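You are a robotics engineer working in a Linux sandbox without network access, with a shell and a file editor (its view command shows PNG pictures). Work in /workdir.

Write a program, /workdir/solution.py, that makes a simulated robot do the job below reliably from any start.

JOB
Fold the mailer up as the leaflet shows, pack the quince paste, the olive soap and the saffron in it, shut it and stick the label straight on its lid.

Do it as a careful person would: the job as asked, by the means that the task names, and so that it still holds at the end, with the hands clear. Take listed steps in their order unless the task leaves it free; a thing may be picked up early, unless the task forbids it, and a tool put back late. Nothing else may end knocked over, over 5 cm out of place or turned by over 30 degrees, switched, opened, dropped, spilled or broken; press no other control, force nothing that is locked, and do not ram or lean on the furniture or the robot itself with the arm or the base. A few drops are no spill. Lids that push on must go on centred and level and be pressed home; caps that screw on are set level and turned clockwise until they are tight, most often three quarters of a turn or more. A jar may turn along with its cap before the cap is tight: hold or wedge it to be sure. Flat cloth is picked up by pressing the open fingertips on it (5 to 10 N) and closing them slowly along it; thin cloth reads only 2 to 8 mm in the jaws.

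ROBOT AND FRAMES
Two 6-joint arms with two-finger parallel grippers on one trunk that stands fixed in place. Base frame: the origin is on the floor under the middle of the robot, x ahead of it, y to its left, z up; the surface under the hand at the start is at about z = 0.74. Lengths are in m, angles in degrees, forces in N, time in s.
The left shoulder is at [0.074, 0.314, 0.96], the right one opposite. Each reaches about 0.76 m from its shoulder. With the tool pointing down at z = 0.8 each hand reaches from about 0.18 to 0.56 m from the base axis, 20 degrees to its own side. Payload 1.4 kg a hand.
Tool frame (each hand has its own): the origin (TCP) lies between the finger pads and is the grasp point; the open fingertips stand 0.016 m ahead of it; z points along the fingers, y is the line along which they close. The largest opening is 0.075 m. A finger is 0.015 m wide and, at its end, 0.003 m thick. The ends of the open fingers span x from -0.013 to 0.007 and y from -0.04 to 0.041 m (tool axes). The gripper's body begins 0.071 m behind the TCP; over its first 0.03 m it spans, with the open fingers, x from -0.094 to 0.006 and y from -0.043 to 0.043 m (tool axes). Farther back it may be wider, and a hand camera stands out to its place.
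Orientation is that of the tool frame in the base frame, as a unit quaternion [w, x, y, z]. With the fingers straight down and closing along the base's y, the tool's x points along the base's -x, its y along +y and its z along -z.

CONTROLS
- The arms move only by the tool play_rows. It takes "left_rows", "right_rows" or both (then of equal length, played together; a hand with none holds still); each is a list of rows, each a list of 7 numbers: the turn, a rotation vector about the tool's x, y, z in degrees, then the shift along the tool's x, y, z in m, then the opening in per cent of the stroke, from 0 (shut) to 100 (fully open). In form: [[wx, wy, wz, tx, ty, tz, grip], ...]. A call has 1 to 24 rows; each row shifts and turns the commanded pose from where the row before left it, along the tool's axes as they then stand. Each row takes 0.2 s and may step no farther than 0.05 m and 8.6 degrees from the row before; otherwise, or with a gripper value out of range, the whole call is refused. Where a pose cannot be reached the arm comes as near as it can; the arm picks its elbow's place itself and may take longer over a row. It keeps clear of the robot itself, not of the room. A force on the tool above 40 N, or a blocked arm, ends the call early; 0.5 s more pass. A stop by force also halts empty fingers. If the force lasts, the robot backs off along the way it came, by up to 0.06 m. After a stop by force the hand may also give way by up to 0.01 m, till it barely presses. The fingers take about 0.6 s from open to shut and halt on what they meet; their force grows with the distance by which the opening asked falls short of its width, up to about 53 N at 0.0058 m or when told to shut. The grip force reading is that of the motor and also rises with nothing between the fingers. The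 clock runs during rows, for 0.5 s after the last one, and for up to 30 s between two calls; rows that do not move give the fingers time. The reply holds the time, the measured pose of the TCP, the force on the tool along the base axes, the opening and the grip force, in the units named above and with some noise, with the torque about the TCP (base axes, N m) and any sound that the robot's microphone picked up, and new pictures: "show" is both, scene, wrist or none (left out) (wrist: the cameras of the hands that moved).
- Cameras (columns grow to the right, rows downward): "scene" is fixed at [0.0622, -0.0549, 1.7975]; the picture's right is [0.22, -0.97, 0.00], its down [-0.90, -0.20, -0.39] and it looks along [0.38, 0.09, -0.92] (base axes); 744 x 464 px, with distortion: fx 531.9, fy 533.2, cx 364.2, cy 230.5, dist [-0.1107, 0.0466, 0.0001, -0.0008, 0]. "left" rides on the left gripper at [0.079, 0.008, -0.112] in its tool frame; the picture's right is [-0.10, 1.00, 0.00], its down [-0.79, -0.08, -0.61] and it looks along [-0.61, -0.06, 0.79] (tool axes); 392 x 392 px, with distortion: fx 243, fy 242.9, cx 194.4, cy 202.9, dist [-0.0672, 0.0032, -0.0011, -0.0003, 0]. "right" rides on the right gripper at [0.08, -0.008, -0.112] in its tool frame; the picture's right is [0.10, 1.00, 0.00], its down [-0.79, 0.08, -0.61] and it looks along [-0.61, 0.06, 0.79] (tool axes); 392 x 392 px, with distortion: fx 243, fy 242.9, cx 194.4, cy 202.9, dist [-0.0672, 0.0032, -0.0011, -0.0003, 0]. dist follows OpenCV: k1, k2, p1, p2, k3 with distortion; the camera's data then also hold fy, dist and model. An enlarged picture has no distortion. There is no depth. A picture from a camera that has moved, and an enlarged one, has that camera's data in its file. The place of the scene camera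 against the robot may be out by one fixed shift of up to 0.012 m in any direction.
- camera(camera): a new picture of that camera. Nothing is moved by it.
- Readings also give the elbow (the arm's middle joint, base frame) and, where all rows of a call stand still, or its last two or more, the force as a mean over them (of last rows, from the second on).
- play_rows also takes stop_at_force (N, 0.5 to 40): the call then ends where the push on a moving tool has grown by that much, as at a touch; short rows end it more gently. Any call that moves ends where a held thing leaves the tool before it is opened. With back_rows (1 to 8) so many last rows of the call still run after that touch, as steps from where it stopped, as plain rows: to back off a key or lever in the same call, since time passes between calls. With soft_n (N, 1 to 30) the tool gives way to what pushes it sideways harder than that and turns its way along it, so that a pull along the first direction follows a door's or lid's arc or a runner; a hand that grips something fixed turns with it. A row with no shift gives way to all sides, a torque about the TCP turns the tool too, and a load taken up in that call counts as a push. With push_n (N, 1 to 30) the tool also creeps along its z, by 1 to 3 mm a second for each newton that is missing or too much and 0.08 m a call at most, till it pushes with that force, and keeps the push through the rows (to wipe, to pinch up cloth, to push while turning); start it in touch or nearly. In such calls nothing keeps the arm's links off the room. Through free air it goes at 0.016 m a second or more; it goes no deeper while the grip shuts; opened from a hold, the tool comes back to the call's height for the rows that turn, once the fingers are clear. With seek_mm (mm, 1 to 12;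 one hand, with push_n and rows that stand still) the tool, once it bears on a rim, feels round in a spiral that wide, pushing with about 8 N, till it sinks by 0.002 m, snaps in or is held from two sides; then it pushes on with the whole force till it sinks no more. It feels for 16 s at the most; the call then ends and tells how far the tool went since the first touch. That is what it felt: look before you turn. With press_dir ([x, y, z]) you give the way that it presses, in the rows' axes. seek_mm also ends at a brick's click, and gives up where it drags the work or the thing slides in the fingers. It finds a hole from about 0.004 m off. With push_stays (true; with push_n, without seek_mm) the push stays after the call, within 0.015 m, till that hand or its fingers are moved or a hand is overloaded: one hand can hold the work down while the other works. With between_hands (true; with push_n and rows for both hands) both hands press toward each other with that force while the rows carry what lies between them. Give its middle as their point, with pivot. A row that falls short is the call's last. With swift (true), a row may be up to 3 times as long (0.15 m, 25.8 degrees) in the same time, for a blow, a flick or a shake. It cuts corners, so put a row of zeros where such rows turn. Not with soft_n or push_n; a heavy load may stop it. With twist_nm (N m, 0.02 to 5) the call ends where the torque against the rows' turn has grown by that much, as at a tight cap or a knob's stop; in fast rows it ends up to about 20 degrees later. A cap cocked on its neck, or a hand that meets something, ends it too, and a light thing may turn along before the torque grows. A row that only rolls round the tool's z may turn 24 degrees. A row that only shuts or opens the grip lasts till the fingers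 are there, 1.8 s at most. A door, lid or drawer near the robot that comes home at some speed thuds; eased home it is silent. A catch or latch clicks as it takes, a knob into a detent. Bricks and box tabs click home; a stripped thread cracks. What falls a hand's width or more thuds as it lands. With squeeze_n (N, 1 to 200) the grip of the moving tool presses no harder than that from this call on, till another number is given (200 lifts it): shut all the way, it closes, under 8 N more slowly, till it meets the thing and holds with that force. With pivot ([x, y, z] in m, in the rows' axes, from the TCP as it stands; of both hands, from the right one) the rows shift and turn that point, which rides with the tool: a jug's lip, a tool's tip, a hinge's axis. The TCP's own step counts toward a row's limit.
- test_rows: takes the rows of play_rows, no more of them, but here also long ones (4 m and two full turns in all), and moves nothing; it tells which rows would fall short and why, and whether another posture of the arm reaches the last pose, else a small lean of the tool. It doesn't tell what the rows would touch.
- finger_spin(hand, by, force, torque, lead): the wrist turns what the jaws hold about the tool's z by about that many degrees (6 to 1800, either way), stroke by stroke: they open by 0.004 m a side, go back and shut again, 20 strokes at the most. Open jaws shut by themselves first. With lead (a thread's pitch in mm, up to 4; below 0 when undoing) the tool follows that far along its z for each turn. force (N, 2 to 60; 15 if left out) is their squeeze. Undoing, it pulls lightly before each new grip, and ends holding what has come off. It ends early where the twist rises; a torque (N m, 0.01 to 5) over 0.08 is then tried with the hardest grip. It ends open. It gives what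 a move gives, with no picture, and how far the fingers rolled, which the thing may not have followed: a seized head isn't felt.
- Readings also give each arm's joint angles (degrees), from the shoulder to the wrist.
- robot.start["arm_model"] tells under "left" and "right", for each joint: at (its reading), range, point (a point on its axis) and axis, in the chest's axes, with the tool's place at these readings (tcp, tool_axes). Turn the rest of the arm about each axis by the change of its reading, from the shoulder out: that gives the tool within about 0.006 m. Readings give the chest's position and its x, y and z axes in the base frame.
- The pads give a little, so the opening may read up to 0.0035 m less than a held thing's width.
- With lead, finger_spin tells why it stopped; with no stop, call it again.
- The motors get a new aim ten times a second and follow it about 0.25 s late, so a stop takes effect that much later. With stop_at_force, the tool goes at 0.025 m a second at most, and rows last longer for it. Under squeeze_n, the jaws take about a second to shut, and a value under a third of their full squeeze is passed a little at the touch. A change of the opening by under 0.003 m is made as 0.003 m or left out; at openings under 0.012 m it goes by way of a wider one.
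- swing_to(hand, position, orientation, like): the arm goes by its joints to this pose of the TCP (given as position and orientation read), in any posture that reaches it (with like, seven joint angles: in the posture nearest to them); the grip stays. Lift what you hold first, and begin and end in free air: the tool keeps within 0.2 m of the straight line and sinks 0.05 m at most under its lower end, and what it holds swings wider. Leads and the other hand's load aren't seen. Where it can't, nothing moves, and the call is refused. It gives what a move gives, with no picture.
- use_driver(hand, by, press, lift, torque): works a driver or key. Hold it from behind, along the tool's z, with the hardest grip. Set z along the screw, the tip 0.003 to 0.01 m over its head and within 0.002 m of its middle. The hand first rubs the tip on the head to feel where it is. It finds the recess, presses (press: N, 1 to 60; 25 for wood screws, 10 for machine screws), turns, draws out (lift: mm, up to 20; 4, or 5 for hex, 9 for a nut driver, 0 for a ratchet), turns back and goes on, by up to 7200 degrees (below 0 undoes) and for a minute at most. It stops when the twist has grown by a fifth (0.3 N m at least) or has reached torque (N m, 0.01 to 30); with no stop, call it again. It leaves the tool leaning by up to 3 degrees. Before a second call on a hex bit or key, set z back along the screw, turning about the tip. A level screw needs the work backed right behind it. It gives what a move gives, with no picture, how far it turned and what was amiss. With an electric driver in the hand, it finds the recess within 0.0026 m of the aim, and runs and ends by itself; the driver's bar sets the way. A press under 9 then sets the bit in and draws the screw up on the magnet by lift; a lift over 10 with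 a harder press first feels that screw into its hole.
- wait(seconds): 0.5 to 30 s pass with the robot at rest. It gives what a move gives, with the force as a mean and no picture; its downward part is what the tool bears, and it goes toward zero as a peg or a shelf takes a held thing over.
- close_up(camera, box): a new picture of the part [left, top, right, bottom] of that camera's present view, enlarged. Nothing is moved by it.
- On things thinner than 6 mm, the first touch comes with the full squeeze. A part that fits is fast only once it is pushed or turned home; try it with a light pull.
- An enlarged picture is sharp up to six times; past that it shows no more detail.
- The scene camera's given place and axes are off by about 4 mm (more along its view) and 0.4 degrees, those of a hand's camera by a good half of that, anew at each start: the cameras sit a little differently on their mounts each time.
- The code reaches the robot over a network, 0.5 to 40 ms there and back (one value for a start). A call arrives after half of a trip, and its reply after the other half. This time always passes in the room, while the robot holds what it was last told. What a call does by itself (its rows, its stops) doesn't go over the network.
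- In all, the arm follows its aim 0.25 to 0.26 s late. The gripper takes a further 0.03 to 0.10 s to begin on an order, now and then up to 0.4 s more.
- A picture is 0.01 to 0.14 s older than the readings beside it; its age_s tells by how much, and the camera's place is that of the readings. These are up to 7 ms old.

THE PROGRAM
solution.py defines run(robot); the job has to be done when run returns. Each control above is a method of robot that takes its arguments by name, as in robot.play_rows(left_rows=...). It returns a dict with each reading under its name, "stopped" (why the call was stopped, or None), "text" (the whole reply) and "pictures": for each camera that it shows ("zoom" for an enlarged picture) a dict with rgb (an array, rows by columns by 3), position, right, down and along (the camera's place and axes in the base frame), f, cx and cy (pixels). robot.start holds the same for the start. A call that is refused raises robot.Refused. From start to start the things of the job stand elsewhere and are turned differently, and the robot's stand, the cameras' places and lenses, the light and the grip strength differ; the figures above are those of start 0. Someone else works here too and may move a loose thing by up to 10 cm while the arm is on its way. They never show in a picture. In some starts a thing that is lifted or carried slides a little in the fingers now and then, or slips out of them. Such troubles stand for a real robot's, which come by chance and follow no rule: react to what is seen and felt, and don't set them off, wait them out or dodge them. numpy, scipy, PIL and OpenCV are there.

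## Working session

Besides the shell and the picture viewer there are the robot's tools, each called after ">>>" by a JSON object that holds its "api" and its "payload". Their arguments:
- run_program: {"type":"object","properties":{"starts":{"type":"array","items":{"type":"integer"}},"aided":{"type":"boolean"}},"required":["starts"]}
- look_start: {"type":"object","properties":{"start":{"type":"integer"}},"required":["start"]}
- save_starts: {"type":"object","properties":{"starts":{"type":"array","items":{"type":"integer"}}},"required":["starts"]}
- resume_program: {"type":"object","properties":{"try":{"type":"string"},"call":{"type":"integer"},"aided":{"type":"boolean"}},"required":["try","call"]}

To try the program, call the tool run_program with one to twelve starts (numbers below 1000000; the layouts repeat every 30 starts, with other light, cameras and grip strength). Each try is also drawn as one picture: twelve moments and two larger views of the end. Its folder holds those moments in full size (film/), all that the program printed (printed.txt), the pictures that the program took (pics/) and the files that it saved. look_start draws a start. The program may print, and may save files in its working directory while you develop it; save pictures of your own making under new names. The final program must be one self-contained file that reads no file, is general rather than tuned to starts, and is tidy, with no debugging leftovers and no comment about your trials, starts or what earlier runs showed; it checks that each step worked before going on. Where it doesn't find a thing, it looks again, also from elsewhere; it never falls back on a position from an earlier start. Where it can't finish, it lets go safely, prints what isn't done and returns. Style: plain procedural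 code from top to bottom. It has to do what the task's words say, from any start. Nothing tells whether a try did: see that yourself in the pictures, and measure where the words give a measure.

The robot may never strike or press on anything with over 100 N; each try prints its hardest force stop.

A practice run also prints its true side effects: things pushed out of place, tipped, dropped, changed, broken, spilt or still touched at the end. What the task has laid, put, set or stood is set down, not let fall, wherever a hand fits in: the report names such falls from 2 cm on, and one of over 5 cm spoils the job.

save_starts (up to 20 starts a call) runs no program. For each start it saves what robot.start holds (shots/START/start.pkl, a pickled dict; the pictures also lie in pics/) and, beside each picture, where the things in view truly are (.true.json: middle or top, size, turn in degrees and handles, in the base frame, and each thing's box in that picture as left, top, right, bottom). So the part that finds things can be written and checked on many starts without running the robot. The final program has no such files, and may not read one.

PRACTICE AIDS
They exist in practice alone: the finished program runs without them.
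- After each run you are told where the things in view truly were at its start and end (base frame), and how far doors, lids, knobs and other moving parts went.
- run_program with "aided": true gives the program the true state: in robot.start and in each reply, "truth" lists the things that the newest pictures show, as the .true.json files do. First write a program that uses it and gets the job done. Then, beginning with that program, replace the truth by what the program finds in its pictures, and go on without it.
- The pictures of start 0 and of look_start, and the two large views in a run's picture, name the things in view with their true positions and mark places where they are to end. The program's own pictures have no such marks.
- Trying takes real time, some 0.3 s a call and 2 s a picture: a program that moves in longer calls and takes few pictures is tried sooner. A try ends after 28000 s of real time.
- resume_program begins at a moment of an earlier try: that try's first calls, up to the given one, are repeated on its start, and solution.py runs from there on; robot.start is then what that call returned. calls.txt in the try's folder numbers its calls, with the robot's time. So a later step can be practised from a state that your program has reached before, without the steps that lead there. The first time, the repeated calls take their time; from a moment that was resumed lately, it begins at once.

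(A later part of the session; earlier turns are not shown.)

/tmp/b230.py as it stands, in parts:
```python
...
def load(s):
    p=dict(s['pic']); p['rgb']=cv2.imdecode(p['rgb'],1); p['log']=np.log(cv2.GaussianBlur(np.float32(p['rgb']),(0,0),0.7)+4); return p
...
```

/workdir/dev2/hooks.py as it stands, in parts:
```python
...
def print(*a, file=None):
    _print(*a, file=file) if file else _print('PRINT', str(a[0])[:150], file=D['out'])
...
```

View /workdir/runs/133_start341/film.png

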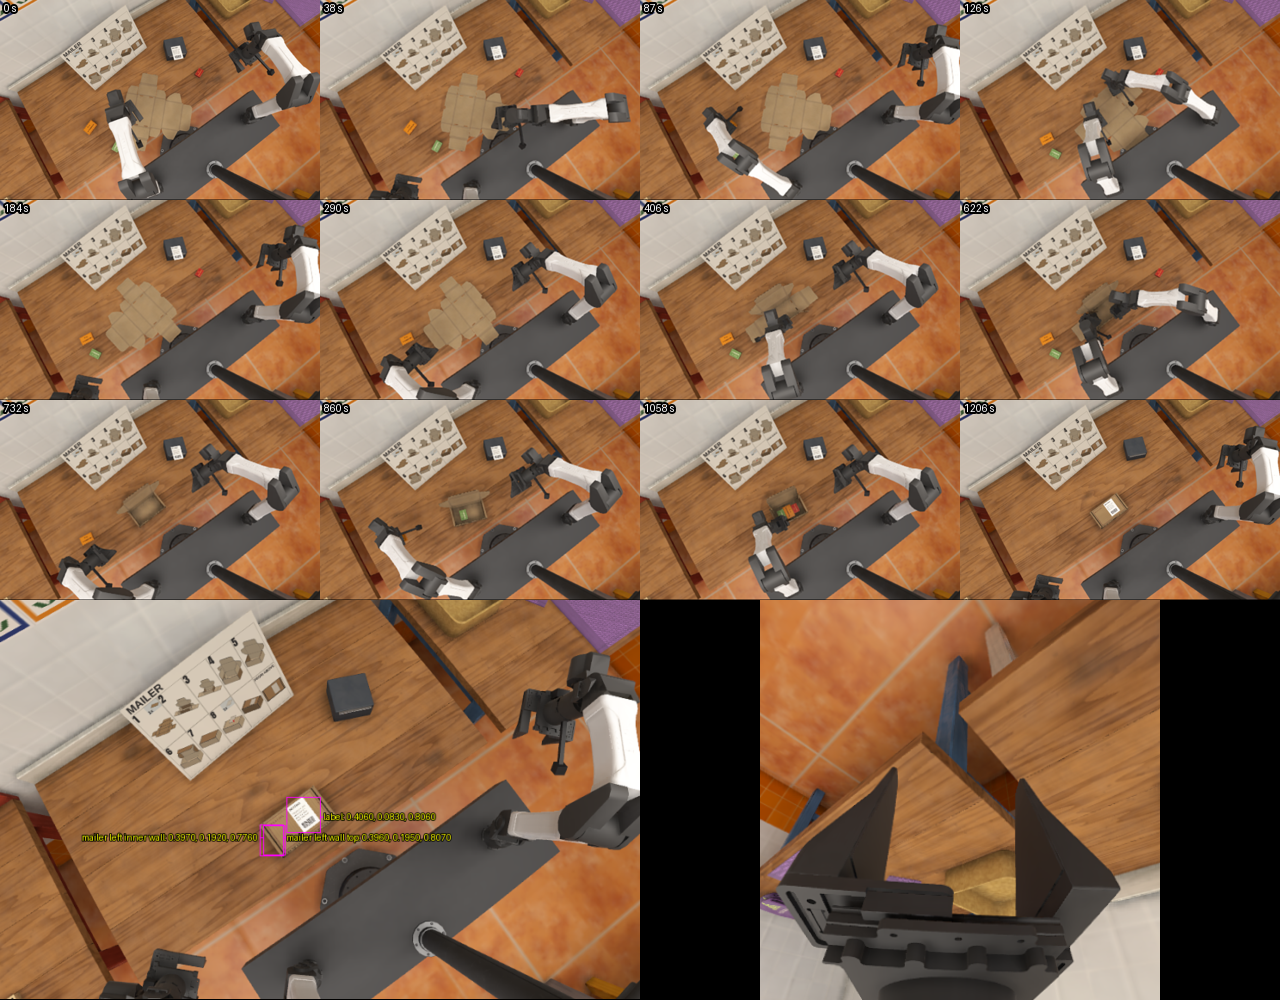

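```bash
cd /workdir && cat > /tmp/seq.py <<'E'
import glob,os,json
import numpy as np, cv2
for r in sorted(glob.glob('/workdir/runs/133_start*')):
    pics=sorted(glob.glob(r+'/pics/*.png'),key=lambda p:int(os.path.basename(p).split('_')[0]))
    print(r[-3:], ''.join({'zoom':'.','left':'L','right':'R','scene':'s'}[os.path.basename(p)[:-4].split('_')[1]] for p in pics))
p='/workdir/runs/133_start341/pics/1228_zoom.png'
c=json.load(open(p[:-4]+'.json')); im=cv2.imread(p)
t=np.arange(-0.12,0.12,0.00025); a,b=np.meshgrid(t,t)
g=np.stack([0.403-b,0.105-a,np.full_like(a,0.806)],-1)-c['position']
z=g@np.array(c['along'])
top=cv2.remap(im,np.float32(c['cx']+c['f']*(g@np.array(c['right']))/z),np.float32(c['cy']+c['f']*(g@np.array(c['down']))/z),cv2.INTER_CUBIC)
cv2.imwrite('/tmp/top341.png',top)
grey=cv2.cvtColor(top,cv2.COLOR_BGR2GRAY)
m=cv2.morphologyEx(np.uint8(top[...,0]>170),cv2.MORPH_CLOSE,np.ones((15,15)))
cnt=max(cv2.findContours(m,cv2.RETR_EXTERNAL,cv2.CHAIN_APPROX_NONE)[0],key=cv2.contourArea)
print('label rect',cv2.minAreaRect(cnt))
for x1,y1,x2,y2 in cv2.createLineSegmentDetector().detect(cv2.GaussianBlur(grey,(0,0),1.5))[0].reshape(-1,4):
    n=np.hypot(x2-x1,y2-y1)
    if n>200: print('line',int(n),[int(v) for v in (x1,y1,x2,y2)],round((np.degrees(np.arctan2(y2-y1,x2-x1))+45)%90-45,1))
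E
python3 /tmp/seq.py
```

```text
330 sLR..LLL..RRR..........L...............LLL..RRR..LR.LR.LR.LR.LR.LR.R.R.R.LR.L.L.L.LR...R.LL..R.LL..R..L.RRLR.L.L.LR.R.R.R.LR.......
331 sLR..LLL..RRR..........L......L.................LLL..RRR..LR.LR.LR.LR.LR.R.R.R.LR.L.L.L.LR...R.LL..R.L..R.LL..L.RRLR.L.L.LR.R.R.R.LR.......
332 sLR..LLL..RRR..........L......L......R...............LLL..RRR..LR.LR.LR.LR.LR.R.R.R.LR.L.L.L.LR...R.LL..R.LL..L.RRLR.L.L.LR.R.R.R.LR.......
333 sLR..LLL..RRR..........L...................LLL..RRR..LR.LR.LR.LR.LR.LR.LR.LR.R.R.R.LR.L.L.L.LR...R.LL....LR.LL..L.RRLR.L.L.LR.R.R.R.LR.......
334 sLR..LLL..RRR...................LLL..RRR..LR.LR.LR.LR.LR.R.R.R.LR.L.L.L.LR...L..R.LL..R.LL..R..L.RRLR.L.L.LR.R.R.R.LR.......
335 sLR..LLL..RRR..........L......L...................LLL..RRR..LR.LR.LR.LR.LR.R.R.R.LR.L.L.L.LR...R.LL..R.LL...R.LL..L.RRLR.L.L.LR.R.R.R.LR.......
336 sLR..LLL..RRR..........L......L.................LLL..RRR..LR.LR.LR.LR.LR.R.R.R.LR.L.L.L.LR...R.L..R.LL..R.LL..L.RRLR.L.L.LR.R.R.R.LR.......
337 sLR..LLL..RRR..........L...................LLL..RRR..LR.LR.LR.LR.LR.LR.R.R.R.LR.L.L.L.LR...L..R.LL..R.LL..L.RRLR.L.L.LR.R.R.R.LR.......
338 sLR..LLL..RRR..........L......L...................LLL..RRR..LR.LR.LR.LR.LR.LR.R.R.R.LR.L.L.L.LR...R.LL..R.LL..R..L.RRLR.L.L.LR.R.R.R.LR.......
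339 sLR..LLL..RRR..........L......L.................LLL..RRR..LR.LR.LR.LR.LR.LR.R.R.R.LR.L.L.L.LR...R.LL..R.LL..L.RRLR.L.L.LR.R.R.R.LR.......
340 sLR..LLL..RRR.................LLL..RRR..LR.LR.LR.LR.LR.LR.R.R.R.LR.L.L.L.LR...R.LL..R.LL..L.RRLR.L.L.LR.R.R.R.LR.......
341 sLR..LLL..RRR..........L......L.....................LLL..RRR..LR.LR.LR.LR.LR.R.R.R.LR.L.L.L.LR...R.L..R.L..R.LL..R.LL..L.RRLR.L.L.LR.R.R.R.LR.......
label rect ((588.271484375, 442.9503479003906), (341.02117919921875, 226.56158447265625), 87.76302337646484)
line 222 [693, 268, 470, 277] -2.4
line 468 [958, 265, 572, 0] 34.6
line 268 [144, 0, 0, 225] 32.6
line 340 [706, 606, 694, 266] -2.0
line 336 [468, 279, 481, 615] -2.2
line 223 [482, 617, 706, 608] -2.4
line 445 [267, 705, 634, 958] 34.6
line 371 [158, 270, 173, 641] -2.3
line 414 [839, 658, 825, 244] -1.9
line 365 [187, 293, 202, 658] -2.3
line 346 [110, 258, 123, 604] -2.3
line 360 [161, 630, 146, 270] -2.3
line 410 [838, 244, 852, 654] -2.0
line 292 [554, 690, 846, 678] -2.3
line 441 [889, 669, 872, 228] -2.3
line 704 [836, 235, 133, 262] -2.3
line 292 [803, 264, 813, 556] -1.9
line 389 [216, 659, 605, 643] -2.3
```

```bash
cd /workdir && cat > /tmp/seq2.py <<'E'
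import glob,os
from PIL import Image, ImageDraw
W,H=160,130
runs=(331,335,336,341)
sheet=Image.new('RGB',(W*10,H*2*len(runs)))
for k,s in enumerate(runs):
    r=f'/workdir/runs/133_start{s}'
    pics=sorted(glob.glob(r+'/pics/*.png'),key=lambda p:int(os.path.basename(p).split('_')[0]))
    seq=''.join({'zoom':'.','left':'L','right':'R','scene':'s'}[os.path.basename(p)[:-4].split('_')[1]] for p in pics)
    a=seq.index('L.L.L.LR...')+9; b=seq.index('L.RRLR')
    calls=[l.split() for l in open(r+'/calls.txt')]
    print(s,' '.join(os.path.basename(p)[:-4] for p in pics[a:b]))
    n0,n1=(int(os.path.basename(pics[i]).split('_')[0]) for i in (a,b))
    for j,p in enumerate(pics[a:b][:20]):
        im=Image.open(p).convert('RGB').resize((W,H),Image.LANCZOS)
        ImageDraw.Draw(im).text((2,2),f'{s} '+os.path.basename(p)[:-4],fill=(255,255,0))
        sheet.paste(im,(j%10*W,(2*k+j//10)*H))
    out=[];seen=0
    for c in calls:
        if n0-70<int(c[0])<n1-50 and c[3]!='test_rows': out.append(f"{c[1]}{ {'play_rows':'','camera':'CAM','close_up':'Z','wait':'w'}.get(c[3],c[3])}")
    print('   ',' '.join(out))
sheet.save('/tmp/x.png')
E
python3 /tmp/seq2.py
```

```text
331 755_zoom 756_zoom 761_right 762_zoom 766_left 796_left 802_zoom 803_zoom 808_right 809_zoom 813_left 832_zoom 833_zoom 838_right 839_zoom 844_left 876_left 881_zoom 882_zoom
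    680.2w 680.3CAM 680.3Z 688.5 690.0 691.2 695.0 696.0 697.1 698.3 703.3 703.4Z 703.4Z 706.6 708.1w 708.2CAM 708.2Z 715.0 716.5w 716.5CAM 717.8 718.9 720.1 721.3 724.7 726.5 728.0 731.6 732.8 734.0 735.2 736.0 737.1 738.3 739.8w 739.9CAM 742.5 745.5 745.5Z 745.6Z 748.7 750.3w 750.3CAM 750.3Z 757.1 758.7w 758.7CAM 760.0 761.1 762.3 763.5 766.9 768.9 769.6 772.2 775.2 775.2Z 775.3Z 778.5 780.0w 780.0CAM 780.0Z 785.9 787.4w 787.4CAM 788.7 789.8 791.0 792.2 796.0 797.8 801.4 805.0 806.2 807.4 808.6 809.7 810.7 812.3 813.5 815.0w 815.0CAM 817.7 820.7 820.7Z 820.8Z 823.7 825.2w 825.3CAM 825.3Z
335 793_zoom 794_zoom 799_right 800_zoom 805_left 835_left 840_zoom 841_zoom 846_right 847_zoom 852_left 884_left 891_zoom 892_zoom 893_zoom 898_right 899_zoom 904_left 936_left 941_zoom 942_zoom
    728.8w 728.8CAM 728.9Z 736.8 738.4 739.6 743.4 744.4 745.6 746.8 751.6 751.7Z 751.8Z 754.9 756.5w 756.5CAM 756.6Z 762.6 764.2w 764.2CAM 765.5 766.7 767.9 769.1 772.5 774.3 776.3 779.9 781.1 782.3 783.5 784.3 785.9 787.1 788.6w 788.7CAM 791.3 794.3 794.4Z 794.4Z 797.6 799.1w 799.2CAM 799.2Z 805.0 806.6w 806.6CAM 807.9 809.1 810.3 811.5 814.9 816.7 820.3 823.9 825.1 826.3 827.5 828.7 829.7 830.9 832.1 833.6w 833.6CAM 836.4 839.4 840.4 840.4Z 840.5Z 840.6Z 843.7 845.3w 845.3CAM 845.4Z 851.3 852.8w 852.9CAM 854.1 855.3 856.5 857.7 861.1 862.9 866.5 870.2 871.4 872.6 873.9 875.1 876.1 877.1 878.3 879.8w 879.9CAM 882.5 885.5 885.6Z 885.6Z 888.6 890.1w 890.2CAM 890.2Z
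336 712_zoom 713_zoom 718_right 719_zoom 723_left 743_zoom 744_zoom 749_right 750_zoom 754_left 785_left 790_zoom 791_zoom 796_right 797_zoom 801_left 834_left 839_zoom 840_zoom
    630.8CAM 632.3w 632.3CAM 632.3Z 640.0 641.5 642.6 646.4 647.3 648.5 649.6 654.3 654.4Z 654.4Z 657.5 659.1w 659.1CAM 659.1Z 665.2 666.7w 666.7CAM 667.9 669.0 670.1 671.3 674.6 676.4 677.3 680.2 683.2 683.2Z 683.2Z 686.3 687.8w 687.9CAM 687.9Z 694.0 695.5w 695.5CAM 696.7 697.8 698.9 700.0 703.6 705.3 709.4 713.0 714.1 715.3 716.4 717.1 718.0 719.2 720.7w 720.7CAM 723.3 726.4 726.5Z 726.5Z 729.6 731.1w 731.1CAM 731.1Z 736.6 738.1w 738.1CAM 739.3 740.4 741.6 742.7 745.8 747.5 749.5 753.0 754.2 755.3 757.4 758.5 759.4 760.5 761.8 763.3w 763.3CAM 765.9 768.9 768.9Z 768.9Z 771.8 773.3w 773.3CAM 773.3Z
341 784_zoom 785_zoom 790_right 791_zoom 795_left 815_zoom 816_zoom 821_right 822_zoom 826_left 833_zoom 834_zoom 839_right 840_zoom 844_left 875_left 880_zoom 881_zoom 886_right 887_zoom 891_left 924_left 929_zoom 930_zoom
    727.3CAM 727.4Z 735.0 736.6 737.8 741.6 742.6 743.8 745.0 749.8 749.9Z 749.9Z 753.1 754.6w 754.7CAM 754.7Z 760.2 761.8w 761.8CAM 763.1 764.3 765.5 766.6 770.2 772.5 773.2 775.2 778.2 778.3Z 778.4Z 781.5 783.0w 783.1CAM 783.1Z 788.2 789.8w 789.8CAM 791.1 793.1 796.1 796.1Z 796.2Z 799.4 800.9w 800.9CAM 801.0Z 806.5 808.0w 808.0CAM 809.3 810.5 811.7 812.9 816.4 818.2 820.4 824.0 825.2 826.4 827.6 828.4 829.6 830.8 832.3w 832.3CAM 835.0 838.0 838.0Z 838.1Z 841.2 842.8w 842.8CAM 842.8Z 848.7 850.2w 850.2CAM 851.5 852.7 853.9 855.0 858.2 860.0 863.7 867.3 868.5 869.7 870.9 872.1 873.3 874.5 875.6 877.2w 877.2CAM 879.9 882.9 882.9Z 883.0Z 885.9 887.5w 887.5CAM 887.5Z 893.9
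```

View /tmp/x.png

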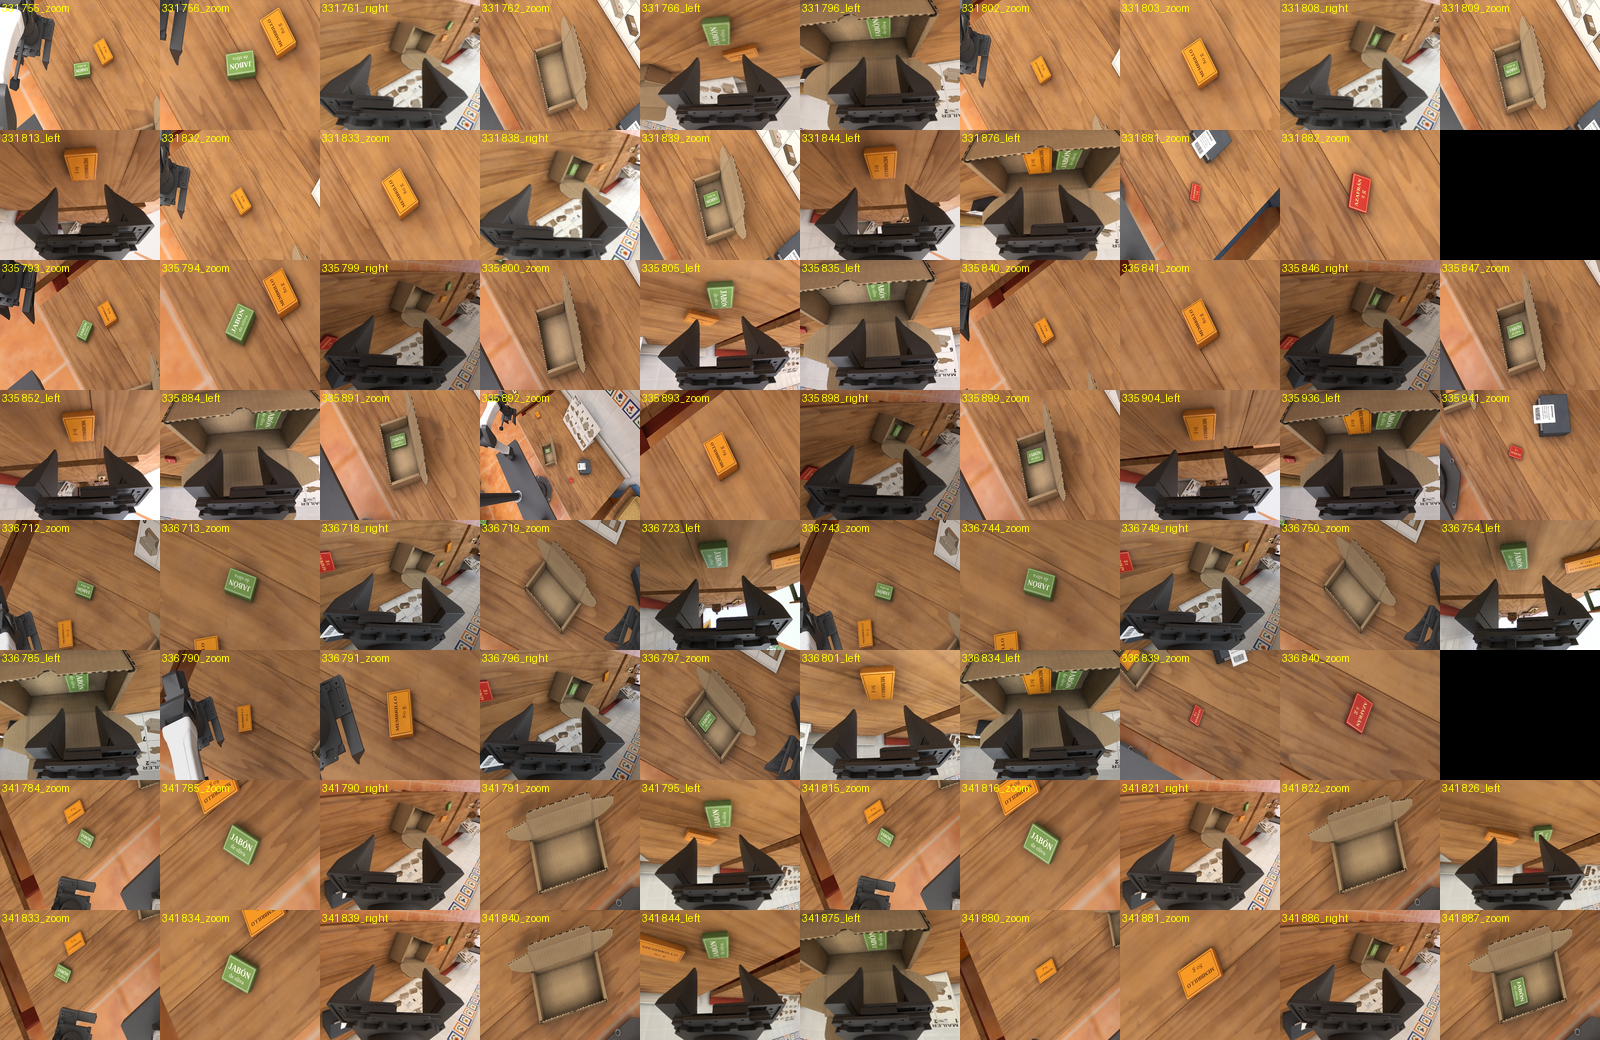

